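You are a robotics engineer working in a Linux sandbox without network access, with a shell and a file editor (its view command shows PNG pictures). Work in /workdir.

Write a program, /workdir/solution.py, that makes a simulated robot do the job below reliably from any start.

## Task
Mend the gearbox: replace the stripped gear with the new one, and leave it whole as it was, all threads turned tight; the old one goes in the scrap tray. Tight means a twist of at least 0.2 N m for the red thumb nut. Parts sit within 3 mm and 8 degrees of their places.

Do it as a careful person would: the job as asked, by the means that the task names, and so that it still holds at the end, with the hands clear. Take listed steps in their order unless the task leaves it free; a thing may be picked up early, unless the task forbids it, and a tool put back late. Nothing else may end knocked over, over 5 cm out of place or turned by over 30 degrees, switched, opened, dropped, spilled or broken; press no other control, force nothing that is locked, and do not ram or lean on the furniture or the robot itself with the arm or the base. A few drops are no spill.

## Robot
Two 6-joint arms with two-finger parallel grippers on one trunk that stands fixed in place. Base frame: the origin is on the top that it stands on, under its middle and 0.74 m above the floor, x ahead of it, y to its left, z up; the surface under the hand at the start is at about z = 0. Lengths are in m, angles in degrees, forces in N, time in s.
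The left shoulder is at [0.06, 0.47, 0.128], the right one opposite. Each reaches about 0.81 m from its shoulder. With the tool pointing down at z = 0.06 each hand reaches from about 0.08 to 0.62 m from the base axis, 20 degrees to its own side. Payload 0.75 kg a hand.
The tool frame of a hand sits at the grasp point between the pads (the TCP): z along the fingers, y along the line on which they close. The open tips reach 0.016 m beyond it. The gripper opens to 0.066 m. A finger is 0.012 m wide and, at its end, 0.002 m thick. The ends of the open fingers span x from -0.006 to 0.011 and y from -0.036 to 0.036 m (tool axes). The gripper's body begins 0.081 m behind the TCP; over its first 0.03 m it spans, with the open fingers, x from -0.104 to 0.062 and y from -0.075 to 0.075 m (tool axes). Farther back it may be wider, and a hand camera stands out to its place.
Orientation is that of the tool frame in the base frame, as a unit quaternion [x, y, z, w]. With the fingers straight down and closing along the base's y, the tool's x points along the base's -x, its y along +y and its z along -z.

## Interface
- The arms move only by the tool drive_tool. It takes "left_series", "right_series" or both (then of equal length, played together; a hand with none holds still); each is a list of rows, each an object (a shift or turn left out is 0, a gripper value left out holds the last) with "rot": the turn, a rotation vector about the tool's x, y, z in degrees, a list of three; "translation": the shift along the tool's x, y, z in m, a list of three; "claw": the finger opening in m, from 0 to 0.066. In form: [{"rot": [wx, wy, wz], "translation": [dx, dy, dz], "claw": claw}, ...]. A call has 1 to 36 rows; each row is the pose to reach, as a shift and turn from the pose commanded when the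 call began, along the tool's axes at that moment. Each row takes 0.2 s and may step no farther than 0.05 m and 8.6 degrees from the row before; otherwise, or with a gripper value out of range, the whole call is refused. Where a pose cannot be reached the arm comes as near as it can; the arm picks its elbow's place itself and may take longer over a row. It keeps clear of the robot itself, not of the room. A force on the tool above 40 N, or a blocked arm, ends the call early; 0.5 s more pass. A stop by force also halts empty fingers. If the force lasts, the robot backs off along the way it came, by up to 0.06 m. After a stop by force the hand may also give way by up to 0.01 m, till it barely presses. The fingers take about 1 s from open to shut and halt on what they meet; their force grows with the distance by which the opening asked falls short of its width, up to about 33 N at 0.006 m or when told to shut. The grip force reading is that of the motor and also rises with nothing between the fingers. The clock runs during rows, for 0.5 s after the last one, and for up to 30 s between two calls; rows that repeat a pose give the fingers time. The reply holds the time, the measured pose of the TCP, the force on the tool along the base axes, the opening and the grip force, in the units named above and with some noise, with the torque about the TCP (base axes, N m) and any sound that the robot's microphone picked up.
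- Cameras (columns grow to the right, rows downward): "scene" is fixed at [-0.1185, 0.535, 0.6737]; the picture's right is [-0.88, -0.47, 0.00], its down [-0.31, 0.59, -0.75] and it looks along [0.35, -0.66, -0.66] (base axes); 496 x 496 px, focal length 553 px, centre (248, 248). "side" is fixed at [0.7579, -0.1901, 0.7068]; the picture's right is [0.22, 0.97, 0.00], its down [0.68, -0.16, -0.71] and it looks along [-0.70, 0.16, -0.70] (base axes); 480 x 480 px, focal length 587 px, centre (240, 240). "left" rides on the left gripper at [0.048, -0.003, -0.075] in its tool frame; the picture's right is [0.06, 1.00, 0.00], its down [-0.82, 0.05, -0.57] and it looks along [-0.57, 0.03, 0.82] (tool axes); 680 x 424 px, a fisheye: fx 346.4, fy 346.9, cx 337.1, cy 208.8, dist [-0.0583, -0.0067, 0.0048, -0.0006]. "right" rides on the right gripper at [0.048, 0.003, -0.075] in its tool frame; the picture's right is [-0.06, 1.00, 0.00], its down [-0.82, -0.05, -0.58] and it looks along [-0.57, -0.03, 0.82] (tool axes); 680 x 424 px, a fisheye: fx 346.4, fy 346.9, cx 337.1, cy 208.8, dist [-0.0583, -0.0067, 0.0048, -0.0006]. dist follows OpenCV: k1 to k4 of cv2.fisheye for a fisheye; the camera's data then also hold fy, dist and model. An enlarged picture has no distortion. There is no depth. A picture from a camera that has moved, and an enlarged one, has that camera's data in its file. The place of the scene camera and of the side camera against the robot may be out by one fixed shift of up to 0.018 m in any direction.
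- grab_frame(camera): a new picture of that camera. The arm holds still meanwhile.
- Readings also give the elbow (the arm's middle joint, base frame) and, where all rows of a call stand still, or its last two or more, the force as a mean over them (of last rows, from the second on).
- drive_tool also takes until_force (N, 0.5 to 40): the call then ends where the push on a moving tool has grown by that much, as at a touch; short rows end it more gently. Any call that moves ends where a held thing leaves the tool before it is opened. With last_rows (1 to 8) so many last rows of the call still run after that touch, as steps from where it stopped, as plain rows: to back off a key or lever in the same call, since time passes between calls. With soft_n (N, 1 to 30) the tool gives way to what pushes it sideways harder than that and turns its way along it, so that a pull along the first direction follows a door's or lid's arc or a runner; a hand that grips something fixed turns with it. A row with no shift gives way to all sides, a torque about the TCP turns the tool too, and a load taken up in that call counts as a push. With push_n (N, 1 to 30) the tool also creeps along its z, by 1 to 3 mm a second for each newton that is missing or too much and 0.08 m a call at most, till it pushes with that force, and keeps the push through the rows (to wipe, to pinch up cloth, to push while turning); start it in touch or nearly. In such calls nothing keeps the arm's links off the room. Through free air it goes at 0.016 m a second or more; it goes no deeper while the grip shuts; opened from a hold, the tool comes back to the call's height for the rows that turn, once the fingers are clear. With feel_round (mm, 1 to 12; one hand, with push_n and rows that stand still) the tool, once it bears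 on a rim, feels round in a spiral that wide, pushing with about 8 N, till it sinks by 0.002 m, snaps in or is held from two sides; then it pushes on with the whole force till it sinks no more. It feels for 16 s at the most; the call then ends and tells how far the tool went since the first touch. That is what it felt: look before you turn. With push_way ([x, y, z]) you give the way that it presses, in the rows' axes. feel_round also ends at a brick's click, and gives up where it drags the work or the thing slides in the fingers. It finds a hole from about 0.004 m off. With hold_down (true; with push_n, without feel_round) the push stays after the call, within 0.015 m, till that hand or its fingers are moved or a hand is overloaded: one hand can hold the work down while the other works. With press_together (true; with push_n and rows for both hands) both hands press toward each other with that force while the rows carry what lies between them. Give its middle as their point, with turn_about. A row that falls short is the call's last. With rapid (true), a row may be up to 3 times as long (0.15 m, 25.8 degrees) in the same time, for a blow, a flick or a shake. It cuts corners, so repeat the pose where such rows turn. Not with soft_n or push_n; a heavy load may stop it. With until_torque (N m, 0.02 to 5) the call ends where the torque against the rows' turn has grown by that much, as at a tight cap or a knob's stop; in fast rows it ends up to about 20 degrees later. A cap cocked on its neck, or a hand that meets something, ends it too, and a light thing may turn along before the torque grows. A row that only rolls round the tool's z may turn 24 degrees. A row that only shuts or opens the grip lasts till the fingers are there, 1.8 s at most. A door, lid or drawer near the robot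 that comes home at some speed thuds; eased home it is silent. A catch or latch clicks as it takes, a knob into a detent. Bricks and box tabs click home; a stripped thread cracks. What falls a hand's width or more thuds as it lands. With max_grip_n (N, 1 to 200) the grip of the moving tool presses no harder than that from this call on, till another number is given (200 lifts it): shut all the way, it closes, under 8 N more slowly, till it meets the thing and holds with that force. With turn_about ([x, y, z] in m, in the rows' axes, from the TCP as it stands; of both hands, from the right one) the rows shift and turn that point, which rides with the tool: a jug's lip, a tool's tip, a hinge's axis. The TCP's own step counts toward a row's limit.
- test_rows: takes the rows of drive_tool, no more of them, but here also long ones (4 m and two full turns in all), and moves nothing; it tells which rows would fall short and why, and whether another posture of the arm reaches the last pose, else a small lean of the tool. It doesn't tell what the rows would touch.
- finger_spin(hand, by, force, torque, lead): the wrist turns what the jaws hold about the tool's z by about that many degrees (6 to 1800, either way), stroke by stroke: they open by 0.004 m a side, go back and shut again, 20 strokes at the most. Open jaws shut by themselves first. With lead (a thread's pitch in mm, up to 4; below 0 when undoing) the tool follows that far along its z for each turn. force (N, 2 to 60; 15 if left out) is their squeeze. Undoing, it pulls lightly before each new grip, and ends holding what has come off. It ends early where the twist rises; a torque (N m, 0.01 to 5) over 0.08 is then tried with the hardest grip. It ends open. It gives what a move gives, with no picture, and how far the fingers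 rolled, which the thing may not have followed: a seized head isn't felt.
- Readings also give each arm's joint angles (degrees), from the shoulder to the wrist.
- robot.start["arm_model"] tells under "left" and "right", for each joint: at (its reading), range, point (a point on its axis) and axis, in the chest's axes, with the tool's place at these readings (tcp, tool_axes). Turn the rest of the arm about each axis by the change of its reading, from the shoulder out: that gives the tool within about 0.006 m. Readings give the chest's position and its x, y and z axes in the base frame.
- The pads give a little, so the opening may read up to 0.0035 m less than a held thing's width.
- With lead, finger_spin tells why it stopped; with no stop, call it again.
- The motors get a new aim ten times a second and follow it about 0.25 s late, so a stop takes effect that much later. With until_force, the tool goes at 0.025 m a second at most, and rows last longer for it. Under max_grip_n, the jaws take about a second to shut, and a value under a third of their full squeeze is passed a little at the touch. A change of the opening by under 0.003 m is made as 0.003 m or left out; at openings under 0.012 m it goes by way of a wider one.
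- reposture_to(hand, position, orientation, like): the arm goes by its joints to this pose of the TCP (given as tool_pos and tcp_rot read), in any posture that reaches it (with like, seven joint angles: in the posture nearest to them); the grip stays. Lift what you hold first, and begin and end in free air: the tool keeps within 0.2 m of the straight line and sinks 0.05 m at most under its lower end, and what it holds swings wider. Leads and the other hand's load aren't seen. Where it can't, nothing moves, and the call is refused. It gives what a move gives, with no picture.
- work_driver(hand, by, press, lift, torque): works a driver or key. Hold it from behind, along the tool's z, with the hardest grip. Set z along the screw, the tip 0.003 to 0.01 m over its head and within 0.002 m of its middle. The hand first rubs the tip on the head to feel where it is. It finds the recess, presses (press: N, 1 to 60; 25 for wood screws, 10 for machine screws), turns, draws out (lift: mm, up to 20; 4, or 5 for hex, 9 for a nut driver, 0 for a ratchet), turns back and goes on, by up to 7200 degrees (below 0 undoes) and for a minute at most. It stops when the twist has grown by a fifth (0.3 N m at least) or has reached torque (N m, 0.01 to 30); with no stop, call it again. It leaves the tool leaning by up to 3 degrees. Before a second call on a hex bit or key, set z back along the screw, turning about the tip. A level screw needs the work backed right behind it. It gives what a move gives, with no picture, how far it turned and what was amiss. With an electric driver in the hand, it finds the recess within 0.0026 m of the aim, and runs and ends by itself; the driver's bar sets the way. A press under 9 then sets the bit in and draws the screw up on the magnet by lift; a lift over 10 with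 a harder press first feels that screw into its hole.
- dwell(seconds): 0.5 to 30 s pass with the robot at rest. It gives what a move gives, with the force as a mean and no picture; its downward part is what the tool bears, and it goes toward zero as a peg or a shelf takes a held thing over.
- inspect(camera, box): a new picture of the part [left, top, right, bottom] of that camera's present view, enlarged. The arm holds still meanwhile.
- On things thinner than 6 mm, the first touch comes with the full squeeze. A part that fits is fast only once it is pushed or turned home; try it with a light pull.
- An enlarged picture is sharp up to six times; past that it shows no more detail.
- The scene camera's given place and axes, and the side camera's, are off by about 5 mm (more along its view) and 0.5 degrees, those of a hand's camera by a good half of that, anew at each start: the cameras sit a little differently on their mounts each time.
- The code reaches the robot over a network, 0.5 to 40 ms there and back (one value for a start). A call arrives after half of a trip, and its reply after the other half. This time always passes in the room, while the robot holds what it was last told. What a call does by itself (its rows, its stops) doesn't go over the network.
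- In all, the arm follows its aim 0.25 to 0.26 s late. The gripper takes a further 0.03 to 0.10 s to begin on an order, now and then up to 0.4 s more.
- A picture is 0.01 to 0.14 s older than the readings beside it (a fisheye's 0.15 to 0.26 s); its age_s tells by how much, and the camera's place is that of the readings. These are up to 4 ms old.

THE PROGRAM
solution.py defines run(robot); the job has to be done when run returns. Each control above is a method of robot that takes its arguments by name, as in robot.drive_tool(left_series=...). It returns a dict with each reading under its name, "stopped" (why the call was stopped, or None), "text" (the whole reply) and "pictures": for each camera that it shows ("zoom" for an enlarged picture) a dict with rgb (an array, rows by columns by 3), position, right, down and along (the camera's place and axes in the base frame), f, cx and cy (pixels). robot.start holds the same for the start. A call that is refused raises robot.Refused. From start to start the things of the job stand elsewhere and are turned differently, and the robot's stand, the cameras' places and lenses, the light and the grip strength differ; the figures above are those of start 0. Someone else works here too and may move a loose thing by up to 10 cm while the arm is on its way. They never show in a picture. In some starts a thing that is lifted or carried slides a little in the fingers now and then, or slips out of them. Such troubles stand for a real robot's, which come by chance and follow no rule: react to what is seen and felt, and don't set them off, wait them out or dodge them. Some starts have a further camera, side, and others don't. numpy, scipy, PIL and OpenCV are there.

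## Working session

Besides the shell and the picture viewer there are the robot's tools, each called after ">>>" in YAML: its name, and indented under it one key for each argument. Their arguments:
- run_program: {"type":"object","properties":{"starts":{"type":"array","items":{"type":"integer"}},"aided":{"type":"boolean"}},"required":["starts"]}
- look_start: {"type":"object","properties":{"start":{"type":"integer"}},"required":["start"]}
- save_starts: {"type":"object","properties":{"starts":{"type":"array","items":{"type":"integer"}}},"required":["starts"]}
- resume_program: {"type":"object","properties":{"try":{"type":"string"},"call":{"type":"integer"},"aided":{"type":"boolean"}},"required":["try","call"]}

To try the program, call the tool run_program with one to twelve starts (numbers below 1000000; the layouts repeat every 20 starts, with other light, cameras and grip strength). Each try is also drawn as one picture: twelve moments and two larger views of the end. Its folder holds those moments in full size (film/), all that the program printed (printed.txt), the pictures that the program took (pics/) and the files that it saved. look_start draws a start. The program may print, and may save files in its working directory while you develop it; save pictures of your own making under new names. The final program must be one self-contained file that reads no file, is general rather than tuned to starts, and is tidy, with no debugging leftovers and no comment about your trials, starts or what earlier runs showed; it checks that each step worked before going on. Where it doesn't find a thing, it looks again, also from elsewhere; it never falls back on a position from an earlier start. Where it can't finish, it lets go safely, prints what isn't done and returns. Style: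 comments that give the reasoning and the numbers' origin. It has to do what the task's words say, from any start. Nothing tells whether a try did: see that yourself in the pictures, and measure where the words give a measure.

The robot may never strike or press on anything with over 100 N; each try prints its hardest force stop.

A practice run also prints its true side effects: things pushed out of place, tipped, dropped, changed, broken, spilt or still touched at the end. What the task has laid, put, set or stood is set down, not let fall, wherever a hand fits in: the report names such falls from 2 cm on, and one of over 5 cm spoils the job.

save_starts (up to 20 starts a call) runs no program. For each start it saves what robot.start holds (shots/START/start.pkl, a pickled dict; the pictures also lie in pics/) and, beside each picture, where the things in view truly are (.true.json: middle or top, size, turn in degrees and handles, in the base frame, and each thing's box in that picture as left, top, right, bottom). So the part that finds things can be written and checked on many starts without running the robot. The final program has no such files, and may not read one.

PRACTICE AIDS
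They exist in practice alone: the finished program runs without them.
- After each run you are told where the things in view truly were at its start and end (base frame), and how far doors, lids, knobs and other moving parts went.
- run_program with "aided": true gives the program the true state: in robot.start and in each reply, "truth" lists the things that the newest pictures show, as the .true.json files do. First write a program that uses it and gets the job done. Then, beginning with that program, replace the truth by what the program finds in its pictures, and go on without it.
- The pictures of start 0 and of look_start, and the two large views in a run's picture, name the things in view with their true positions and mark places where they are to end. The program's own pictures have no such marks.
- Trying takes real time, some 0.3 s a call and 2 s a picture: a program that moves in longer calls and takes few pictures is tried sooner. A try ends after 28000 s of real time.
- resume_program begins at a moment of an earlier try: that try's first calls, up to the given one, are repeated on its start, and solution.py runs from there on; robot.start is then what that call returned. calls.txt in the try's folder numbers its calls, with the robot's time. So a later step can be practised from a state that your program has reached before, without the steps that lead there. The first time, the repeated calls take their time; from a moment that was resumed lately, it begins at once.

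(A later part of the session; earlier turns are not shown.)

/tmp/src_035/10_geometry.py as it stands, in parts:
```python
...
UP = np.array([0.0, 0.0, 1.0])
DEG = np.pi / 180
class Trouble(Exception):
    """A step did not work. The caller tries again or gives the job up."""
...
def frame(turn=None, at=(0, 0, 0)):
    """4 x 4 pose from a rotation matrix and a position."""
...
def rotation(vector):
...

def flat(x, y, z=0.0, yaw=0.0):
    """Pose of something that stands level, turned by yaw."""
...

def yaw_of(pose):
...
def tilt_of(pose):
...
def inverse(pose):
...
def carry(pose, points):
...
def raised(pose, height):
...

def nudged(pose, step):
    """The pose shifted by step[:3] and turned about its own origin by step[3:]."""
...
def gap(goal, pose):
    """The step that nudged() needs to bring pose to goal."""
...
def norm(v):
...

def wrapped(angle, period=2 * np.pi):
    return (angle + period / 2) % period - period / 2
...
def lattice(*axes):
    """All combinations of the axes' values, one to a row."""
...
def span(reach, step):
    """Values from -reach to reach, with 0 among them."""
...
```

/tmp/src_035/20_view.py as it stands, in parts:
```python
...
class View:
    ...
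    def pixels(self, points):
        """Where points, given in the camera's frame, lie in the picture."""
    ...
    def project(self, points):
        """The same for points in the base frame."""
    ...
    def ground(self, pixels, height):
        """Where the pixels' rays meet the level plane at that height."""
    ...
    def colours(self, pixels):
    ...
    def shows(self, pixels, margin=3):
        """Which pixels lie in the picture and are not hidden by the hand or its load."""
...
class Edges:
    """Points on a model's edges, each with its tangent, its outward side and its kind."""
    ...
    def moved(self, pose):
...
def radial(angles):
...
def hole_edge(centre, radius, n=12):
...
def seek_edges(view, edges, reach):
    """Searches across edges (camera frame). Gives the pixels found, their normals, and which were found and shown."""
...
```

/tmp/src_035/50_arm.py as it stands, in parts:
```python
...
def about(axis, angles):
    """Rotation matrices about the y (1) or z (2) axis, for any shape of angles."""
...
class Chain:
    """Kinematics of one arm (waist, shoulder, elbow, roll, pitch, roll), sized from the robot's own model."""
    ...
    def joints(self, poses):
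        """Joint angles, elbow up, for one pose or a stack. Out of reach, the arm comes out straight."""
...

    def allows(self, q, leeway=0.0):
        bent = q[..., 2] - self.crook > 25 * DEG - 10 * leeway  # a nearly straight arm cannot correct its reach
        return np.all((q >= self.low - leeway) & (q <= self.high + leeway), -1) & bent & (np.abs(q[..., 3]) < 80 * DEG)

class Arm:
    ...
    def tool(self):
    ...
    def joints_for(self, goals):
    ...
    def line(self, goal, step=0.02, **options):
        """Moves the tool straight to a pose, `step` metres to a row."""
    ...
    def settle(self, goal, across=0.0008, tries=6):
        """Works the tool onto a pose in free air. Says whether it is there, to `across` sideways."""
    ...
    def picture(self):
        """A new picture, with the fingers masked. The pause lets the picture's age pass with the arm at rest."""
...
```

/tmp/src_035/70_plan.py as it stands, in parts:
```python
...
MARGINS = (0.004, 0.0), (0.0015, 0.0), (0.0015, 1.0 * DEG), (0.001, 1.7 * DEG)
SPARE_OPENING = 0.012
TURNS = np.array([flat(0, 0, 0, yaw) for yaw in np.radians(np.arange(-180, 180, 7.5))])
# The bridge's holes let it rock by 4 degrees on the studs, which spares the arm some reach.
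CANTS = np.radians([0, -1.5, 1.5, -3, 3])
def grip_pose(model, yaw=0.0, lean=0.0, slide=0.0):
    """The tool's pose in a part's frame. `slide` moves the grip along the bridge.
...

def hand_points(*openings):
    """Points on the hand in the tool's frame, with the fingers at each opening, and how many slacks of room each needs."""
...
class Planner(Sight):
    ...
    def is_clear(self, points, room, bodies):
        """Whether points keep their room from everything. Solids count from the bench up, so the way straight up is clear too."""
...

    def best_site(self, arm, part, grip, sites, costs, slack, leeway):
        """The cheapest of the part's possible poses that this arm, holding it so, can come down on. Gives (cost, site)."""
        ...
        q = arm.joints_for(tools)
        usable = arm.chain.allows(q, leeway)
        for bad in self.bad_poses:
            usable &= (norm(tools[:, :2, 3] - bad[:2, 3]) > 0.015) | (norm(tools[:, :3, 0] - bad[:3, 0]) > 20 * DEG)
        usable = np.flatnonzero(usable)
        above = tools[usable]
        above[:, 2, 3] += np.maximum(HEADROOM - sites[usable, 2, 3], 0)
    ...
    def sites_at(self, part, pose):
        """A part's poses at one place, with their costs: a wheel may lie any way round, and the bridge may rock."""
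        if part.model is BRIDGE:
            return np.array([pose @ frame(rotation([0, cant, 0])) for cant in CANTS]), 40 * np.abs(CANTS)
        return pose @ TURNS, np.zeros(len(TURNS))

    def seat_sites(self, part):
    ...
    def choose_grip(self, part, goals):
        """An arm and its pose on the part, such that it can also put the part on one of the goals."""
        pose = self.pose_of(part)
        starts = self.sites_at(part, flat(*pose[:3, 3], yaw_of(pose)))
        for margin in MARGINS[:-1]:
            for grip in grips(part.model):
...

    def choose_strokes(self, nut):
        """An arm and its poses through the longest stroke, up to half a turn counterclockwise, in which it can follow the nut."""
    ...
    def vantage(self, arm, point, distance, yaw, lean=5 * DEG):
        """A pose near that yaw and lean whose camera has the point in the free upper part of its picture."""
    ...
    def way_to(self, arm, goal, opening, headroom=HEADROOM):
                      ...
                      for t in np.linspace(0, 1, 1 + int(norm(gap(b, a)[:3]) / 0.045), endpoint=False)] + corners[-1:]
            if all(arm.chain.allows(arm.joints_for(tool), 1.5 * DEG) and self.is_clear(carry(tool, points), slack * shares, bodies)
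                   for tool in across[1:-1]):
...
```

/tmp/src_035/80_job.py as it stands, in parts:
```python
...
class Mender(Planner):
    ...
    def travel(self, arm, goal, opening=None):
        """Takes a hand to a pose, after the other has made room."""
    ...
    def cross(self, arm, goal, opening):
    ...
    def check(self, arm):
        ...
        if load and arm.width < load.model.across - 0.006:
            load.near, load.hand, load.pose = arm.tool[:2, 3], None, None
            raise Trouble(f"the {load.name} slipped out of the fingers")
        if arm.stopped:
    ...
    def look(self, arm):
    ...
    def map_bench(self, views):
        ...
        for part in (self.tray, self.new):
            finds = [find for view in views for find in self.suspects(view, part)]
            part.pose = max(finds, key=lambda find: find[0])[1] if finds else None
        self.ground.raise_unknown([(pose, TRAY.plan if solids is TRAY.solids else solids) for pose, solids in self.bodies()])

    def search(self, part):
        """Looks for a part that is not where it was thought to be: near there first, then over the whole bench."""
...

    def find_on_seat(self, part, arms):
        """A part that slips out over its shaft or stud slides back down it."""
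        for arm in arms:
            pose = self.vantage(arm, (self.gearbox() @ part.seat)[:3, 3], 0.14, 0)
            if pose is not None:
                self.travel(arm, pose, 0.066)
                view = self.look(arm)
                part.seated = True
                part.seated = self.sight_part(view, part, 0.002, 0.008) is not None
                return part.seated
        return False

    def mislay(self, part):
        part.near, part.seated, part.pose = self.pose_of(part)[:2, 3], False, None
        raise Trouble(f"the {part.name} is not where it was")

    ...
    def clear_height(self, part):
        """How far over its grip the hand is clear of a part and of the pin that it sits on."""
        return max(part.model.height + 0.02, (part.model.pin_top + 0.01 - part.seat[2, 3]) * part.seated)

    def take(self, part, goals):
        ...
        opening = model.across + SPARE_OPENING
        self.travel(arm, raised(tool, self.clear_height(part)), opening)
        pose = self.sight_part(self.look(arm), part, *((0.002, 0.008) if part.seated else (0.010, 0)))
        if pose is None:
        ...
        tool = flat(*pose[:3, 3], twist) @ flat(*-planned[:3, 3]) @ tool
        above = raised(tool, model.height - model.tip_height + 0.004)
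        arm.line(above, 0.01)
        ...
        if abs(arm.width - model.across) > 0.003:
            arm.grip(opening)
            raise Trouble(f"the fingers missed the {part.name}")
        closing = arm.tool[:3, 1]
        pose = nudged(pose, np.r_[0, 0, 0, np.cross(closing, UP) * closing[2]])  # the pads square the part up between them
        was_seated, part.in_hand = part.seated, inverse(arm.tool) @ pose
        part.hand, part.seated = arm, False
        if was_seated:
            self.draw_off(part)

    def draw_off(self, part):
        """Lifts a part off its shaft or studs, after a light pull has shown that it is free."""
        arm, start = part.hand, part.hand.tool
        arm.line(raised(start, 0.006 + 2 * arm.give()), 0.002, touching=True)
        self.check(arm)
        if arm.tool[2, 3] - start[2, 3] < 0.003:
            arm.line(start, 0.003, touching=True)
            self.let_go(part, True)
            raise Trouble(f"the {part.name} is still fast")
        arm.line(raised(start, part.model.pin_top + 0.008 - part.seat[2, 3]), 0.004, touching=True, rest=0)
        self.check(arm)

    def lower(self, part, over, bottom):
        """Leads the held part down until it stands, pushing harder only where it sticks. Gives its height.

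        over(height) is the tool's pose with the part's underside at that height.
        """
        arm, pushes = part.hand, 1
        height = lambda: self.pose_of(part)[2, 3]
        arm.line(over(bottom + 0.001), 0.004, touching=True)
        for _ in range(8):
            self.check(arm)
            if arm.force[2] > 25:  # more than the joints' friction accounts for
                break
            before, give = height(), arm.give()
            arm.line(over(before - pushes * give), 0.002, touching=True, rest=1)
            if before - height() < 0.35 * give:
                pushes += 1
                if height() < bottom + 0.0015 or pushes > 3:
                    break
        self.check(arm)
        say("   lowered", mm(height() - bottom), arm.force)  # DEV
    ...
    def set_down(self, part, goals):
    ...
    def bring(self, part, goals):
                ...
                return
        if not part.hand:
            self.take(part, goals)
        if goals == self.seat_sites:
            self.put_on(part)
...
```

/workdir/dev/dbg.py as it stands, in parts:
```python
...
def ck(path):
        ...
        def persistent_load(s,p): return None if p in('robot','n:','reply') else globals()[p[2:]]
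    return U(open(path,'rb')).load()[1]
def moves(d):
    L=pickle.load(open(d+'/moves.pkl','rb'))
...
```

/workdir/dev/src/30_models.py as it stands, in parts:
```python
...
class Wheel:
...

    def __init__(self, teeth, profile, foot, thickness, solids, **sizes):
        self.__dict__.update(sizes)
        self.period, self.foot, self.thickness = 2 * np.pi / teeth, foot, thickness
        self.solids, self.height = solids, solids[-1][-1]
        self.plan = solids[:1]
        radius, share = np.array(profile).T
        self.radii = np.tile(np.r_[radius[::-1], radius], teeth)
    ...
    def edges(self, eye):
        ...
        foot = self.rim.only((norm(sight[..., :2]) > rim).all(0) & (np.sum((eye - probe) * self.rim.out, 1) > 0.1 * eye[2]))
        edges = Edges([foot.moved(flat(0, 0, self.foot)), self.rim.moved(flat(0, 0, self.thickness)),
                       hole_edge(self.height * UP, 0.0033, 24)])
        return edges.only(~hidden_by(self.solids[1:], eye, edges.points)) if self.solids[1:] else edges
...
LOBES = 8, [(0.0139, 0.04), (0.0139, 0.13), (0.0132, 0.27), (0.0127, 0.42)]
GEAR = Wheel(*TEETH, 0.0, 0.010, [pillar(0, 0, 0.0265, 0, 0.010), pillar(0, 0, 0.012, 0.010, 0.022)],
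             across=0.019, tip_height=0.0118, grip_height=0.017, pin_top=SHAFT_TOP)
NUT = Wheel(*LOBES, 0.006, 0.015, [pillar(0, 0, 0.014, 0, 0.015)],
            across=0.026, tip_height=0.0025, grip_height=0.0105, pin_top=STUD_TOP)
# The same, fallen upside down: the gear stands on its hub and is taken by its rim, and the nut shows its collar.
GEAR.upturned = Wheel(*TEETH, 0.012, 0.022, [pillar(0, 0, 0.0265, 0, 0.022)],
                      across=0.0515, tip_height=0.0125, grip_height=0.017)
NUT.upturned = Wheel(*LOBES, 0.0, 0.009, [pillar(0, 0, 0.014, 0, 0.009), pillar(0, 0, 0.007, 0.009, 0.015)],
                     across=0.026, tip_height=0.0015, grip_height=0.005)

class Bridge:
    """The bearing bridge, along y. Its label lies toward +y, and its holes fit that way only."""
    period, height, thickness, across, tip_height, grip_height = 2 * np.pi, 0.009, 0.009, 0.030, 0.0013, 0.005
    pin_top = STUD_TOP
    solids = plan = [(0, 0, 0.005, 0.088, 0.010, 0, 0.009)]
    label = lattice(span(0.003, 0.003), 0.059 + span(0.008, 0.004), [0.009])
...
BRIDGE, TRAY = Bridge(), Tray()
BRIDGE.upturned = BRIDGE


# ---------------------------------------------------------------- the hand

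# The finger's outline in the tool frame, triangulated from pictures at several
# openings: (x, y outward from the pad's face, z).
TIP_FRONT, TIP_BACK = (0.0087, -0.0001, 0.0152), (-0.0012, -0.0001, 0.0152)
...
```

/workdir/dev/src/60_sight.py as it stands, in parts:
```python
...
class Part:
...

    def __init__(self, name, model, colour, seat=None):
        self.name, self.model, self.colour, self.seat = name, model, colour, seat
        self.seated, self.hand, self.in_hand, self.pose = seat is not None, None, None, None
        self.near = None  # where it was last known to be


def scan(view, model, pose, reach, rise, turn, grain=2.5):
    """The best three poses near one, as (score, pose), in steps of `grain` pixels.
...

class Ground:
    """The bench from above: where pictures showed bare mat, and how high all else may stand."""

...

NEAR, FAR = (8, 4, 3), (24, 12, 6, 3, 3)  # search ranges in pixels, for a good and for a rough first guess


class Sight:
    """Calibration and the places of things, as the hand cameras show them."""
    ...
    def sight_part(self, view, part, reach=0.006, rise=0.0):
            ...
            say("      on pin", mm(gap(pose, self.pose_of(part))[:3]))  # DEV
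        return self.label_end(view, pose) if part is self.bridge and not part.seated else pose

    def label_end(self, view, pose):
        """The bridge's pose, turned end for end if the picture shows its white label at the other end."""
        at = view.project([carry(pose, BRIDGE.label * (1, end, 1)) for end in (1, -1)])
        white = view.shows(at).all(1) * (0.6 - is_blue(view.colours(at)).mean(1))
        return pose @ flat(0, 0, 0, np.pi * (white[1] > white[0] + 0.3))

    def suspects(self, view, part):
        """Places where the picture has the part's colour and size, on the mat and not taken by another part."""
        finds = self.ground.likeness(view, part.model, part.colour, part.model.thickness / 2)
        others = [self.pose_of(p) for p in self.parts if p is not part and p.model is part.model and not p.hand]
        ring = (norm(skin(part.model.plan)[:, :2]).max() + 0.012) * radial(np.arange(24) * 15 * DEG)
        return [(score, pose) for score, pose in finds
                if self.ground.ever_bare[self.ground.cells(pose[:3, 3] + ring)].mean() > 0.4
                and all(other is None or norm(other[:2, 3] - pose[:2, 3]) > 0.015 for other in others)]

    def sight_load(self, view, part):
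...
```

```bash
cd /workdir/dev; export OMP_NUM_THREADS=1 OPENBLAS_NUM_THREADS=1; cat > /tmp/c.py <<'E'
exec(open('/workdir/dev/dbg.py').read())
for s in (0,1,7,12):
    st=pickle.load(open('/workdir/shots/%d/start.pkl'%s,'rb')); print([Chain(st,k).shoulder for k in ('left','right')])
ch=Chain(st,'left'); print(ch.hand,ch.upper,ch.fore,np.degrees(ch.low),np.degrees(ch.high))
for x in (0.2,0.25,0.3,0.35):
  for z in (0.16,0.2,0.25):
    o=[]
    for y in (0,0.08):
      for head in (0,-20,20):
        t=about(2,head*DEG)@np.array([0,-1,0.]); R=np.c_[np.cross(np.cross(t,UP),t),np.cross(t,UP),t]
        q=ch.joints(frame(R,(x,y,z))); o.append(str(np.degrees(q).round().astype(int)))
    print(x,z,*o)
E
python3 /tmp/c.py
```

```text
[array([0.06  , 0.4701, 0.1279]), array([ 0.06  , -0.4699,  0.1279])]
[array([0.0601, 0.4701, 0.1281]), array([ 0.0601, -0.4699,  0.1281])]
[array([0.0601, 0.4699, 0.1281]), array([ 0.0601, -0.4701,  0.1281])]
[array([0.0598, 0.4701, 0.1281]), array([ 0.0598, -0.4699,  0.1281])]
0.19970813704003146 0.3058423940528847 0.2999987499973959 [-171. -100.    6. -171.   15. -171.] [ 75.  66. 148. 171. 122. 171.]
0.2 0.16 [ 63  14 131 148  59  18] [ 54  20 120 117  69  35] [  76   12  133 -173   56   -4] [ 54   6 145 140  67  19] [ 44  12 134 110  77  32] [  70    3  149 -179   62    0]
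0.2 0.2 [ 63   8 129 144  52  24] [ 54  14 119 114  66  42] [  76    6  132 -172   48   -5] [ 54  -3 143 136  59  26] [ 44   5 132 108  74  40] [  70   -6  147 -179   51    0]
0.2 0.25 [ 63   1 126 139  44  32] [ 54   8 116 110  63  51] [  76   -2  128 -171   37   -8] [ 54 -11 139 130  50  37] [ 44  -2 129 105  71  51] [  70  -16  143 -179   38   -1]
0.25 0.16 [ 55  17 125 138  60  24] [ 48  24 113 111  71  40] [ 67  14 130 176  54   2] [ 45  10 138 130  68  24] [ 38  17 125 104  79  36] [ 59   6 145 167  61   6]
0.25 0.2 [ 55  11 123 135  54  30] [ 48  19 111 109  69  47] [ 67   8 128 175  46   3] [ 45   2 136 127  62  32] [ 38  11 124 103  77  44] [ 59  -3 143 166  51   9]
0.25 0.25 [ 55   5 120 129  48  39] [ 48  13 108 105  67  55] [ 67   1 125 174  36   5] [ 45  -5 133 121  56  43] [ 38   4 121 101  75  54] [ 59 -11 139 162  39  14]
0.3 0.16 [ 48  21 118 130  61  30] [ 42  29 104 106  74  45] [ 59  17 125 166  53   9] [ 38  14 130 123  69  29] [ 33  22 116 100  81  41] [ 50   9 139 156  60  12]
0.3 0.2 [ 48  16 116 127  56  36] [ 42  24 102 104  72  51] [ 59  11 123 164  46  11] [ 38   8 129 120  65  37] [ 33  17 115  99  80  48] [ 50   2 137 154  52  17]
0.3 0.25 [ 48  10 113 122  51  46] [ 42  19  99 101  70  60] [ 59   5 120 161  37  16] [ 38   1 125 115  60  47] [ 33  11 111  97  79  57] [ 50  -6 134 149  42  24]
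0.35 0.16 [ 43  26 109 123  61  36] [ 38  34  93 101  76  51] [ 52  21 118 157  52  15] [ 33  19 121 117  70  35] [ 29  28 105  97  83  46] [ 42  14 131 147  59  18]
0.35 0.2 [ 43  21 108 120  58  42] [ 38  30  92 100  75  57] [ 52  15 117 154  45  19] [ 33  14 120 114  66  42] [ 29  23 104  96  82  53] [ 42   7 130 144  53  24]
0.35 0.25 [ 43  16 105 115  54  51] [38 25 89 98 73 65] [ 52   9 114 149  37  25] [ 33   8 116 110  63  51] [ 29  18 101  95  82  61] [ 42   0 127 139  45  32]
```

```bash
cd /workdir/dev; cp -r src /tmp/src_039; cat > /tmp/e.py <<'E'
import sys; sys.path.insert(0,'/workdir/dev')
from ed import edit
edit('src/10_geometry.py',
('''def nudged(pose, step):''','''def levelled(pose):
    """The pose without its tilt, where that is no more than a picture's error."""
    return flat(*pose[:3, 3], yaw_of(pose)) if tilt_of(pose) < 5 * DEG else pose


def nudged(pose, step):'''),
('''def flat(x, y, z=0.0, yaw=0.0):''','''def swing_onto(a, b):
    """The shortest rotation that takes one unit vector to another."""
    axis = np.cross(a, b)
    return rotation(axis * np.arctan2(norm(axis), a @ b) / (norm(axis) + 1e-12))


def flat(x, y, z=0.0, yaw=0.0):'''),
('''def wrapped(angle''','''def unit(v):
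    return v / norm(v)


def wrapped(angle'''))
edit('src/30_models.py',
('''    def __init__(self, teeth, profile, foot, thickness, solids, **sizes):
''','''    def __init__(self, teeth, profile, foot, thickness, solids, bore, **sizes):
'''),
('''        self.plan = solids[:1]
''','''        self.plan, self.bore = solids[:1], [hole_edge(self.height * UP, bore, 24)] if bore else []
'''),
('''self.rim.moved(flat(0, 0, self.thickness)),
                       hole_edge(self.height * UP, 0.0033, 24)])''','''self.rim.moved(flat(0, 0, self.thickness))] + self.bore)'''),
('''pillar(0, 0, 0.012, 0.010, 0.022)],
''','''pillar(0, 0, 0.012, 0.010, 0.022)], 0.0033,
'''),
('''[pillar(0, 0, 0.014, 0, 0.015)],
''','''[pillar(0, 0, 0.014, 0, 0.015)], 0.0033,
'''),
('''# The same, fallen upside down: the gear stands on its hub and is taken by its rim, and the nut shows its collar.
GEAR.upturned = Wheel(*TEETH, 0.012, 0.022, [pillar(0, 0, 0.0265, 0, 0.022)],
''','''# The same, fallen upside down: the gear stands on its hub and is taken by its rim, and
# the nut shows its collar. On this side the bores are countersunk and have no crisp edge.
GEAR.upturned = Wheel(*TEETH, 0.012, 0.022, [pillar(0, 0, 0.0265, 0, 0.022)], None,
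'''),
('''pillar(0, 0, 0.007, 0.009, 0.015)],
''','''pillar(0, 0, 0.008, 0.009, 0.015)], None,
'''),
('''    period, height, thickness, across, tip_height, grip_height = 2 * np.pi, 0.009, 0.009, 0.030, 0.0013, 0.005
    pin_top = STUD_TOP
''','''    period, foot, thickness, height = 2 * np.pi, 0.0, 0.009, 0.009
    across, tip_height, grip_height, pin_top = 0.030, 0.0013, 0.005, STUD_TOP
'''),
('''BRIDGE.upturned = BRIDGE
''','''BRIDGE.upturned = BRIDGE


def turned_over(model, pose):
    """The same place of a part, with its other face counted as the top."""
    return pose @ frame(rotation([0, np.pi, 0]), model.height * UP)
'''))
edit('src/50_arm.py',
('''    def allows(self, q, leeway=0.0):
''','''    def allows(self, q, leeway=0.0, roll=80 * DEG):
        """Whether the arm works well at these angles. Only a hand that points sideways needs more `roll` of the forearm."""
'''),
('''(np.abs(q[..., 3]) < 80 * DEG)''','''(np.abs(q[..., 3]) < roll)'''))
edit('src/60_sight.py',
('''    def __init__(self, name, model, colour, seat=None):
        self.name, self.model, self.colour, self.seat = name, model, colour, seat
        self.seated, self.hand, self.in_hand, self.pose = seat is not None, None, None, None
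        self.near = None  # where it was last known to be
''','''    def __init__(self, name, kind, colour, seat=None):
        self.name, self.kind, self.colour, self.seat = name, kind, colour, seat
        self.seated, self.hand, self.in_hand, self.pose = seat is not None, None, None, None
        self.near = None  # where it was last known to be
        self.upturned = False  # if so, its poses are those of its upturned model

    @property
    def model(self):
        return self.kind.upturned if self.upturned else self.kind

    def lose(self, near):
        self.near, self.seated, self.hand, self.pose, self.upturned = near, False, None, None, False
'''),
('''class Ground:
''','''def refine_tilted(view, model, rough):
    """Fits a model whose middle is near a rough pose, at any tilt that a fall may leave it in."""
    centre, sink = rough[:3, 3], flat(0, 0, -(model.foot + model.thickness) / 2)
    if model is BRIDGE:
        # It may lean on the tray or the case by an end or a side.
        turns = [rough[:3, :3] @ rotation(tilt) for tilt in DEG * lattice(span(24, 8), span(30, 15), [0])]
        coarse, fine, reaches = (0.012, 0.03, 6 * DEG), (0.001, 0.004, DEG), FAR[1:]
    else:
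        # Every axis from which the eye still sees the wheel's face well.
        facing = swing_onto(UP, unit(view.pose[:3, 3] - centre))
        turns = [facing @ rotation(tilt) for tilt in DEG * lattice(span(63, 9), span(63, 9), [0]) if norm(tilt) < 64 * DEG]
        coarse, fine, reaches = (0.008, 0.012, 0), (0.001, 0.004, np.pi), (6, 4, 3, 2)
    finds = [find for turn in turns for find in scan(view, model, frame(turn, centre) @ sink, *coarse, grain=5)[:1]]
    guesses = [pose for _, pose in sorted(finds, key=lambda find: -find[0])[:30]] or [rough]
    return refine(view, model, guesses, np.r_[[0.01] * 3, [5 * DEG] * 3], *fine, reaches)


def shows_bore(view, model, pose):
    """Whether the picture has the crisp round edge of the bore that only a wheel's top shows."""
    edges = Edges([Edges(model.bore).moved(inverse(view.pose) @ pose)])
    found, _, valid, _ = seek_edges(view, edges, 3)
    return (valid & (norm(found - view.pixels(edges.points)) < 1.5)).mean() > 0.82


def labels(view, pose):
    """For the bridge's +y end and its other one: 1 where the picture shows the white label, -1 where it shows blue, else 0."""
    at = view.project([carry(pose, BRIDGE.label * (1, end, 1)) for end in (1, -1)])
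    return view.shows(at).all(1) * np.sign(0.6 - is_blue(view.colours(at)).mean(1))


def label_ahead(view, pose):
    """The bridge's pose, turned end for end if the picture shows that its label is at the other end."""
    ahead, behind = labels(view, pose)
    return pose @ flat(0, 0, 0, np.pi * (behind > ahead))


class Ground:
'''),
('''        return self.label_end(view, pose) if part is self.bridge and not part.seated else pose

    def label_end(self, view, pose):
        """The bridge's pose, turned end for end if the picture shows its white label at the other end."""
        at = view.project([carry(pose, BRIDGE.label * (1, end, 1)) for end in (1, -1)])
        white = view.shows(at).all(1) * (0.6 - is_blue(view.colours(at)).mean(1))
        return pose @ flat(0, 0, 0, np.pi * (white[1] > white[0] + 0.3))

    def suspects(self, view, part):
        """Places where the picture has the part's colour and size, on the mat and not taken by another part."""
        finds = self.ground.likeness(view, part.model, part.colour, part.model.thickness / 2)
        others = [self.pose_of(p) for p in self.parts if p is not part and p.model is part.model and not p.hand]
        ring = (norm(skin(part.model.plan)[:, :2]).max() + 0.012) * radial(np.arange(24) * 15 * DEG)
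        return [(score, pose) for score, pose in finds
                if self.ground.ever_bare[self.ground.cells(pose[:3, 3] + ring)].mean() > 0.4
                and all(other is None or norm(other[:2, 3] - pose[:2, 3]) > 0.015 for other in others)]
''','''        return label_ahead(view, pose) if part is self.bridge and not (part.seated or part.upturned) else pose

    def twins(self, part):
        """The other parts of the same shape whose places are known."""
        return [p for p in self.parts if p is not part and p.kind is part.kind and self.pose_of(p) is not None]

    def suspects(self, view, part, heights=(0,)):
        """Where the picture has the part's colour and size, as (score, pose): on the mat, or at these heights over the fixture."""
        kind, eye, finds = part.kind, view.pose[:3, 3], []
        ring = (norm(skin(kind.plan)[:, :2]).max() + 0.012) * radial(np.arange(24) * 15 * DEG)
        alike = [carry(self.pose_of(p), kind.thickness / 2 * UP) for p in self.twins(part) if p.colour is part.colour]
        for height in heights:
            for score, pose in self.ground.likeness(view, kind, part.colour, height + kind.thickness / 2):
                sight = unit(carry(pose, (height + kind.thickness / 2) * UP) - eye)
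                if height == 0:
                    borne = self.ground.ever_bare[self.ground.cells(pose[:3, 3] + ring)].mean() > 0.4
                else:
                    borne = plan_distances(FIXTURE, carry(inverse(self.gearbox()), pose[None, :3, 3])).min() < 0.025
                if borne and all(norm(np.cross(other - eye, sight)) > 0.015 for other in alike):
                    finds.append((score, raised(pose, height)))
        return sorted(finds, key=lambda find: -find[0])

    def sight_fallen(self, view, part, point):
        """Fits a part near a point, at any tilt and either way up. Gives its pose as an upright part's and the fit, or None."""
        kind, eye = part.kind, view.pose[:3, 3]
        aside = lambda pose: norm(np.cross(pose[:3, 3] - eye, unit(point - eye)))
        finds = [(score - 10 * aside(pose) - abs(pose[2, 3] - point[2]), pose) for score, pose in self.suspects(view, part, HEIGHTS)]
        score, rough = max(finds, key=lambda find: find[0], default=(0, None))
        if score <= 0:
            return None
        rough = raised(rough, kind.thickness / 2)
        pose, fit = refine_tilted(view, kind, rough)
        if kind is BRIDGE:
            marks = labels(view, pose)
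            if max(marks) == 0:
                return None  # the end that would tell is hidden
            pose = label_ahead(view, pose) if max(marks) > 0 else turned_over(kind, pose)
        elif not shows_bore(view, kind, pose):
            pose, fit = refine_tilted(view, kind.upturned, rough)
            pose = turned_over(kind, pose)
        view.fits.append(fit)  # DEV
        middle = carry(pose, kind.height / 2 * UP)
        say("   fallen", round(score, 2), round(fit.share, 2), fit.met, mm(middle), "tilt", round(tilt_of(pose) / DEG))  # DEV
        taken = any(norm(carry(self.pose_of(p), kind.height / 2 * UP) - middle) < 0.008 for p in self.twins(part))
        return (pose, fit) if fit.share > 0.55 and middle[2] > kind.height / 2 - 0.005 and not taken else None

    def sight_offered(self, view, kind, pose):
        """Fits a part that the other hand holds out. With both wrists bent sideways, the hands may disagree by 15 mm."""
        found, fit = refine(view, kind, [pose], np.r_[[0.005] * 3, [4 * DEG] * 2, 30 * DEG], 0.015, 0.015,
                            6 * DEG if kind is BRIDGE else np.pi)
        view.fits.append(fit)  # DEV
        say("   offered", round(fit.share, 2), fit.met, mm(gap(found, pose)[:3]), "tilt", round(np.arccos(min(1, found[:3, 2] @ pose[:3, 2])) / DEG, 1))  # DEV
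        if fit.share < 0.55 or fit.met < 30:
            return None
        # A wheel's turn is kept as it was, since the fit may have gone on by a tooth.
        return found if kind is BRIDGE else frame(swing_onto(pose[:3, 2], found[:3, 2]) @ pose[:3, :3], found[:3, 3])
'''),
('''NEAR, FAR = (8, 4, 3), (24, 12, 6, 3, 3)  # search ranges in pixels, for a good and for a rough first guess
''','''HEIGHTS = 0, 0.01, 0.035, 0.065  # where a fallen part may lie: on the mat, the plate, the motor or the gears
'''),
('''def scan(view''','''NEAR, FAR = (8, 4, 3), (24, 12, 6, 3, 3)  # search ranges in pixels, for a good and for a rough first guess


def scan(view'''))
E
python3 /tmp/e.py; cat ed.py
```

```text
def edit(p,*pairs):
    p='/workdir/dev/'+p; s=open(p).read()
    for a,b in pairs:
        assert s.count(a)==1,(p,a,s.count(a))
        s=s.replace(a,b)
    open(p,'w').write(s)
```

```bash
cd /workdir/dev; cat > /tmp/e.py <<'E'
import sys; sys.path.insert(0,'/workdir/dev')
from ed import edit
edit('src/60_sight.py',
('''on the mat, or at these heights over the fixture."""''','''on the mat, or higher over the fixture or the tray."""'''),
('''        for height in heights:
''','''        props = [(self.gearbox(), FIXTURE)] + [(self.tray.pose, TRAY.plan)] * (self.tray.pose is not None)
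        for height in heights:
'''),
('''                    borne = plan_distances(FIXTURE, carry(inverse(self.gearbox()), pose[None, :3, 3])).min() < 0.025
''','''                    borne = any(plan_distances(plan, carry(inverse(at), pose[None, :3, 3])).min() < 0.025 for at, plan in props)
'''))
edit('src/70_plan.py',
('''def hand_points(''','''def backed(tool, distance):
    """The tool drawn back upward in the plane of its pads, so that they slide along what is between them."""
    closing = tool[:3, 1]
    return frame(tool[:3, :3], tool[:3, 3] + distance * unit(UP - closing[2] * closing))


def hand_points('''),
('''        """A part's poses at one place, with their costs: a wheel may lie any way round, and the bridge may rock."""
''','''        """A part's poses at one place, with their costs: the bridge may rock, and a wheel may lie any way round.

        On a tilted wheel, the fingers best close along a level line.
        """
'''),
('''        return pose @ TURNS, np.zeros(len(TURNS))
''','''        slopes = np.abs((pose @ TURNS)[:, 2, 1])
        return pose @ TURNS[slopes < 0.5], 6 * slopes[slopes < 0.5]
'''),
('''        pose = self.pose_of(part)
        starts = self.sites_at(part, flat(*pose[:3, 3], yaw_of(pose)))
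''','''        starts = self.sites_at(part, levelled(self.pose_of(part)))
'''),
('''    def choose_strokes(self, nut):''','''    def choose_meeting(self, part, taker):
        """Where the holding hand offers an upturned part, its axis level, and the other hand's grip on it as an upright one."""
        giver, kind = part.hand, part.kind
        held = inverse(turned_over(kind, part.in_hand))  # the giver's tool in the upright part's frame
        if kind is BRIDGE:
            slides = held[1, 3] + np.array([-0.035, 0.035])  # a finger's width and as much again to spare
            ways = lattice((-np.pi / 2, np.pi / 2), [0], slides[np.abs(slides) < 0.065])
        else:
            ways = lattice(np.arctan2(held[1, 1], held[0, 1]) + (0, np.pi), [0], [0])  # across the giver's closing line
        places = lattice(np.arange(0.22, 0.37, 0.035), span(0.08, 0.04), [0.24], np.radians(np.arange(0, 360, 15)))
        poses = np.array([frame(about(0, giver.sign * np.pi / 2) @ about(2, roll), at) for *at, roll in places])
        points, shares = hand_points(0.066)
        plans = []
        for grip in (grip_pose(kind, *way) for way in ways):
            tools = poses @ held, poses @ grip, poses @ grip @ frame(at=-STAND_OFF * UP)
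            q = [arm.joints_for(tool) for arm, tool in zip((giver, taker, taker), tools)]
            usable = np.all([arm.chain.allows(angles, -5 * DEG, SIDEWAYS) for arm, angles in zip((giver, taker, taker), q)], 0)
            costs = sum(np.abs(angles[:, 3]) + 0.3 * np.abs(angles[:, 5]) for angles in q[:2])
            plans += [(costs[k], grip, [tool[k] for tool in tools]) for k in np.flatnonzero(usable)]
        for _, grip, tools in sorted(plans, key=lambda plan: plan[0]):
            if not self.has_failed(tools[0]) and all(self.is_clear(carry(tool, points), 0.008 * shares, self.bodies()) for tool in tools):
                return tools[0], grip
        return None

    def choose_strokes(self, nut):'''),
('''        usable = arm.chain.allows(q, leeway)
        for bad in self.bad_poses:
            usable &= (norm(tools[:, :2, 3] - bad[:2, 3]) > 0.015) | (norm(tools[:, :3, 0] - bad[:3, 0]) > 20 * DEG)
        usable = np.flatnonzero(usable)
''','''        usable = np.flatnonzero(arm.chain.allows(q, leeway) & ~self.has_failed(tools))
'''),
('''    def best_site(self''','''    def has_failed(self, tools):
        """Which poses are much like one that a hand failed to get to."""
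        alike = [(norm(tools[..., :2, 3] - bad[:2, 3]) < 0.015) & (norm(tools[..., :3, 0] - bad[:3, 0]) < 20 * DEG) for bad in self.bad_poses]
        return np.any(alike, 0)

    def best_site(self'''),
('''allows(arm.joints_for(tool), 1.5 * DEG) and''','''allows(arm.joints_for(tool), 1.5 * DEG, SIDEWAYS) and'''),
('''SPARE_OPENING = 0.012
''','''SPARE_OPENING = 0.012
STAND_OFF, SIDEWAYS = 0.07, 160 * DEG  # for a hand-over: how far apart the hands begin, and how far a forearm may roll
'''))
s=open('/workdir/dev/src/80_job.py').read()
a=s.index('    def search(self, part):'); b=s.index('    def find_on_seat')
s=s[:a]+'''    def nearest_first(self, point):
        return sorted(self.arms, key=lambda arm: norm(arm.chain.shoulder - point))

    def look_at(self, point, distance, yaw, lean=5 * DEG):
        """A picture of a point, by the nearer hand that can take it; None if neither can."""
        for arm in self.nearest_first(point):
            pose = self.vantage(arm, point, distance, yaw, lean)
            if pose is not None:
                self.travel(arm, pose, None if self.load(arm) else 0.066)
                return self.look(arm)
        return None

    def wide_views(self, point):
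        """Pictures of a place from three sides, then of the whole bench."""
        yield from filter(None, (self.look_at(point, 0.3, yaw * DEG) for yaw in (0, 90, -90)))
        for arm in self.nearest_first(point):
            for pose in self.overlook(arm):
                self.travel(arm, pose, None if self.load(arm) else 0.066)
                yield self.look(arm)

    def leads(self, part, point):
        """Where a lost part may lie: the likely places as each picture shows them, and at last the doubtful ones."""
        doubtful = []
        for view in self.wide_views(point):
            finds = self.suspects(view, part, HEIGHTS[:1] if part is self.tray else HEIGHTS)
            yield from (pose for score, pose in finds if score > 0.6)
            doubtful += finds
        doubtful.sort(key=lambda find: 2 * norm(find[1][:3, 3] - point) - find[0])
        yield from (pose for _, pose in doubtful[:25])

    def search(self, part):
        """Looks for a part that is not where it was thought to be."""
        point = np.r_[self.gearbox()[:2, 3] if part.near is None else part.near, 0]
        if part.seat is not None and norm((self.gearbox() @ part.seat)[:2, 3] - point[:2]) < 0.08 and self.find_on_seat(part):
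            return
        tried = []
        for lead in self.leads(part, point):
            if part is self.tray:
                part.pose = lead
                return
            if all(norm(lead[:2, 3] - place) > 0.025 for place in tried):
                if self.examine(part, lead):
                    return
                tried.append(lead[:2, 3])
        raise Trouble(f"the {part.name} was not found")

    def examine(self, part, lead):
        """Looks closely, from three sides, at a place where a lost part may be. Says whether it is, and notes how it lies."""
        kind, finds = part.kind, []
        point = carry(lead, kind.height / 2 * UP)
        for yaw in yaw_of(lead) + np.radians([0, 120, -120]):
            view = self.look_at(point, 0.22 if kind is BRIDGE else 0.15, yaw, -25 * DEG)
            seen = view and self.sight_fallen(view, part, point)
            if seen:
                point = carry(seen[0], kind.height / 2 * UP)
                finds.append((*seen, point, unit(point - view.pose[:3, 3])))
        groups = [[find for find in finds if norm(find[2] - middle) < 0.01 and find[0][:3, 2] @ pose[:3, 2] > np.cos(15 * DEG)]
                  for pose, _, middle, _ in finds]
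        group = max(groups, key=lambda group: sum(fit.share for _, fit, _, _ in group), default=[])
        if sum(fit.share for _, fit, _, _ in group) < 0.8:
            return False
        # A picture tells a place three times as well across its line of sight as along it.
        weights = [np.eye(3) - 0.9 * np.outer(sight, sight) for *_, sight in group]
        middle = np.linalg.solve(sum(weights), sum(weight @ find[2] for weight, find in zip(weights, group)))
        pose = frame(max(group, key=lambda find: find[1].share)[0][:3, :3], middle) @ flat(0, 0, -kind.height / 2)
        part.upturned = tilt_of(pose) > 100 * DEG
        part.pose = levelled(turned_over(kind, pose) if part.upturned else pose)
        if tilt_of(part.pose) == 0 and part.pose[2, 3] < 0.003:
            part.pose[2, 3] = 0
        say("   examined", part.upturned, mm(part.pose[:3, 3]), round(tilt_of(part.pose) / DEG))  # DEV
        return True

'''+s[b:]
open('/workdir/dev/src/80_job.py','w').write(s)
edit('src/80_job.py',
('''    def find_on_seat(self, part, arms):
        """A part that slips out over its shaft or stud slides back down it."""
        for arm in arms:
            pose = self.vantage(arm, (self.gearbox() @ part.seat)[:3, 3], 0.14, 0)
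            if pose is not None:
                self.travel(arm, pose, 0.066)
                view = self.look(arm)
                part.seated = True
                part.seated = self.sight_part(view, part, 0.002, 0.008) is not None
                return part.seated
        return False
''','''    def find_on_seat(self, part):
        """A part that slips out over its shaft or stud slides back down it."""
        view = self.look_at((self.gearbox() @ part.seat)[:3, 3], 0.14, 0)
        if view:
            part.seated = True
            part.seated = self.sight_part(view, part, 0.002, 0.008) is not None
        return part.seated
'''),
('''        part.near, part.seated, part.pose = self.pose_of(part)[:2, 3], False, None
''','''        part.lose(self.pose_of(part)[:2, 3])
'''),
('''            load.near, load.hand, load.pose = arm.tool[:2, 3], None, None
''','''            load.lose(arm.tool[:2, 3])
'''),
('''for find in self.suspects(view, part)]
            part.pose''','''for find in self.suspects(view, part) if find[0] > 0.45]
            part.pose'''),
('''(part.model.pin_top + 0.01 - part.seat[2, 3])''','''(part.kind.pin_top + 0.01 - part.seat[2, 3])'''),
('''        self.travel(arm, raised(tool, self.clear_height(part)), opening)
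        pose = self.sight_part(''','''        self.travel(arm, backed(tool, self.clear_height(part)), opening)
        pose = self.sight_part('''),
('''        above = raised(tool, model.height - model.tip_height + 0.004)''','''        above = backed(tool, model.height - model.tip_height + 0.004)'''),
('''            arm.grip(opening)
            raise Trouble(f"the fingers missed the {part.name}")
        closing = arm.tool[:3, 1]
        pose = nudged(pose, np.r_[0, 0, 0, np.cross(closing, UP) * closing[2]])  # the pads square the part up between them
        was_seated, part.in_hand = part.seated, inverse(arm.tool) @ pose
        part.hand, part.seated = arm, False
        if was_seated:
            self.draw_off(part)
''','''            arm.grip(opening)
            self.bad_poses.append(tool)
            raise Trouble(f"the fingers missed the {part.name}")
        was_seated = part.seated
        self.hold(arm, part, pose)
        if was_seated:
            self.draw_off(part)

    def hold(self, arm, part, pose):
        """Notes that the fingers have shut on a part at that pose. The pads square it up between them."""
        closing, axis = arm.tool[:3, 1], pose[:3, 2]
        pose = nudged(pose, np.r_[0, 0, 0, np.cross(closing, axis) * (closing @ axis)])
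        part.hand, part.seated, part.in_hand = arm, False, inverse(arm.tool) @ pose

    def hand_over(self, part):
        """Rights a held part that is upside down: the other hand takes it by its far face."""
        giver, kind = part.hand, part.kind
        taker = next(arm for arm in self.arms if arm is not giver)
        plan = self.choose_meeting(part, taker)
        if plan is None:
            self.set_down(part, self.parking_sites)
            raise Trouble(f"the {part.name} cannot be handed over with this grip")
        (offer, grip), opening = plan, kind.across + SPARE_OPENING
        self.travel(giver, offer)
        self.look(giver)
        pose = turned_over(kind, self.pose_of(part))
        self.resting.discard(taker)
        self.cross(taker, pose @ grip @ frame(at=-STAND_OFF * UP), opening)
        for distance in (0.025, 0):
            view = taker.picture()
            pose = self.sight_offered(view, kind, pose)
            if pose is None:
                break
            goal = pose @ grip @ frame(at=-distance * UP)
            taker.line(goal, 0.006)
            taker.settle(goal, 0.0012)
            if taker.stopped or norm(gap(goal, taker.tool)[:3]) > 0.003:
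                break
        else:
            taker.grip(0)
        if abs(taker.width - kind.across) > 0.003:
            taker.grip(opening)
            taker.line(taker.tool @ frame(at=-STAND_OFF * UP), 0.01, touching=True)
            self.bad_poses.append(offer)
            raise Trouble(f"the {taker.side} hand did not get hold of the {part.name}")
        giver.grip(part.model.across + SPARE_OPENING)
        part.upturned = False
        self.hold(taker, part, label_ahead(view, pose) if kind is BRIDGE else pose)
        giver.line(giver.tool @ frame(at=-STAND_OFF * UP), 0.01, touching=True)
'''),
('''        if not part.hand:
            self.take(part, goals)
        if goals == self.seat_sites:''','''        if part.upturned and goals != self.tray_sites:
            if not part.hand:
                self.take(part, self.parking_sites)
            self.hand_over(part)
            if goals == self.seat_sites:
                self.set_down(part, self.parking_sites)  # a grip taken in the air is too rough for threading
        if not part.hand:
            self.take(part, goals)
        if goals == self.seat_sites:'''))
edit('hx.py',('''    c.n=n
''','''    c.n=n
    for p in state.parts:
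        if 'model' in p.__dict__: p.kind=p.__dict__.pop('model'); p.upturned=False
'''))
edit('dbg.py',('''    return U(open(path,'rb')).load()[1]
''','''    M=U(open(path,'rb')).load()[1]
    for p in M.parts:
        if 'model' in p.__dict__: p.kind=p.__dict__.pop('model'); p.upturned=False
    return M
'''))
E
python3 /tmp/e.py; grep -n "label_end\|likeness" src/*.py; cat tl.sh; cat plan.py
```

```text
src/60_sight.py:179:    def likeness(self, view, model, colour, height):
src/60_sight.py:295:            for _, pose in self.ground.likeness(view, BRIDGE, lambda rgb, mat: is_blue(rgb) | is_red(rgb), BRIDGE_TOP)[:2]:
src/60_sight.py:333:            for score, pose in self.ground.likeness(view, kind, part.colour, height + kind.thickness / 2):
#!/bin/bash
# tl.sh run before after : log round troubles
grep -v "  v[0-9]\|twist\|on pin\|CK " /workdir/runs/$1/log.txt | grep -B${2:-4} -A${3:-3} TROUBLE | cut -c1-140
exec(open('/workdir/dev/dbg.py').read())
def lean(t): return round(np.degrees(np.arccos(-t[2,2])))
def sim(path):
    M=ck(path); out=[]
    for a in M.arms: a.chain.high[2]=Chain.ELBOW_LIMIT; a.width=0.04
    M.ground.heights[:]=0; M.ground.raise_unknown([(pose, TRAY.plan if list(solids)==list(TRAY.solids) else solids) for pose, solids in M.bodies()])
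    def move(part,goals):
        t=time.time(); plan=M.choose_grip(part,goals(part))
        if not plan: out.append(part.name+':NOGRIP'); raise Trouble('x')
        arm,tool=plan; pose=M.pose_of(part)
        try: M.way_to(arm,raised(tool,M.clear_height(part)),0.04)
        except Trouble: out.append('NOWAY1')
        arm.q=arm.joints_for(raised(tool,0.03)); part.in_hand=inverse(tool)@pose; part.hand=arm; part.seated=False
        site=M.choose_site(part,goals(part))
        if site is None: out.append(part.name+':NOSITE'); raise Trouble('x')
        t2=site@inverse(part.in_hand)
        try: M.way_to(arm,raised(t2,0.055),None)
        except Trouble: out.append('NOWAY2')
        arm.q=arm.joints_for(raised(t2,0.03)); part.hand=None; part.seated=goals==M.seat_sites; part.pose=flat(*site[:3,3],yaw_of(site))
        out.append(f'{part.name[:3]}{arm.side[0]}{lean(tool)}'+('(%.0fs)'%(time.time()-t) if time.time()-t>2 else ''))
    try:
        for n in M.nuts:
            a,T=M.choose_strokes(n); out.append(f'S{a.side[0]}{lean(T[0])}/{(len(T)-1)*7.5:.0f}'); move(n,M.parking_sites)
        for p in (M.bridge,M.output,M.middle): move(p,M.parking_sites)
        move(M.old,M.tray_sites)
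        for p in (M.new,M.middle,M.output,M.bridge,*M.nuts): move(p,M.seat_sites)
    except Trouble as t: out.append('FAIL '+str(t))
    print(path.split('/')[1],' '.join(out),flush=True)
for p in sys.argv[1:]: sim(p)
```

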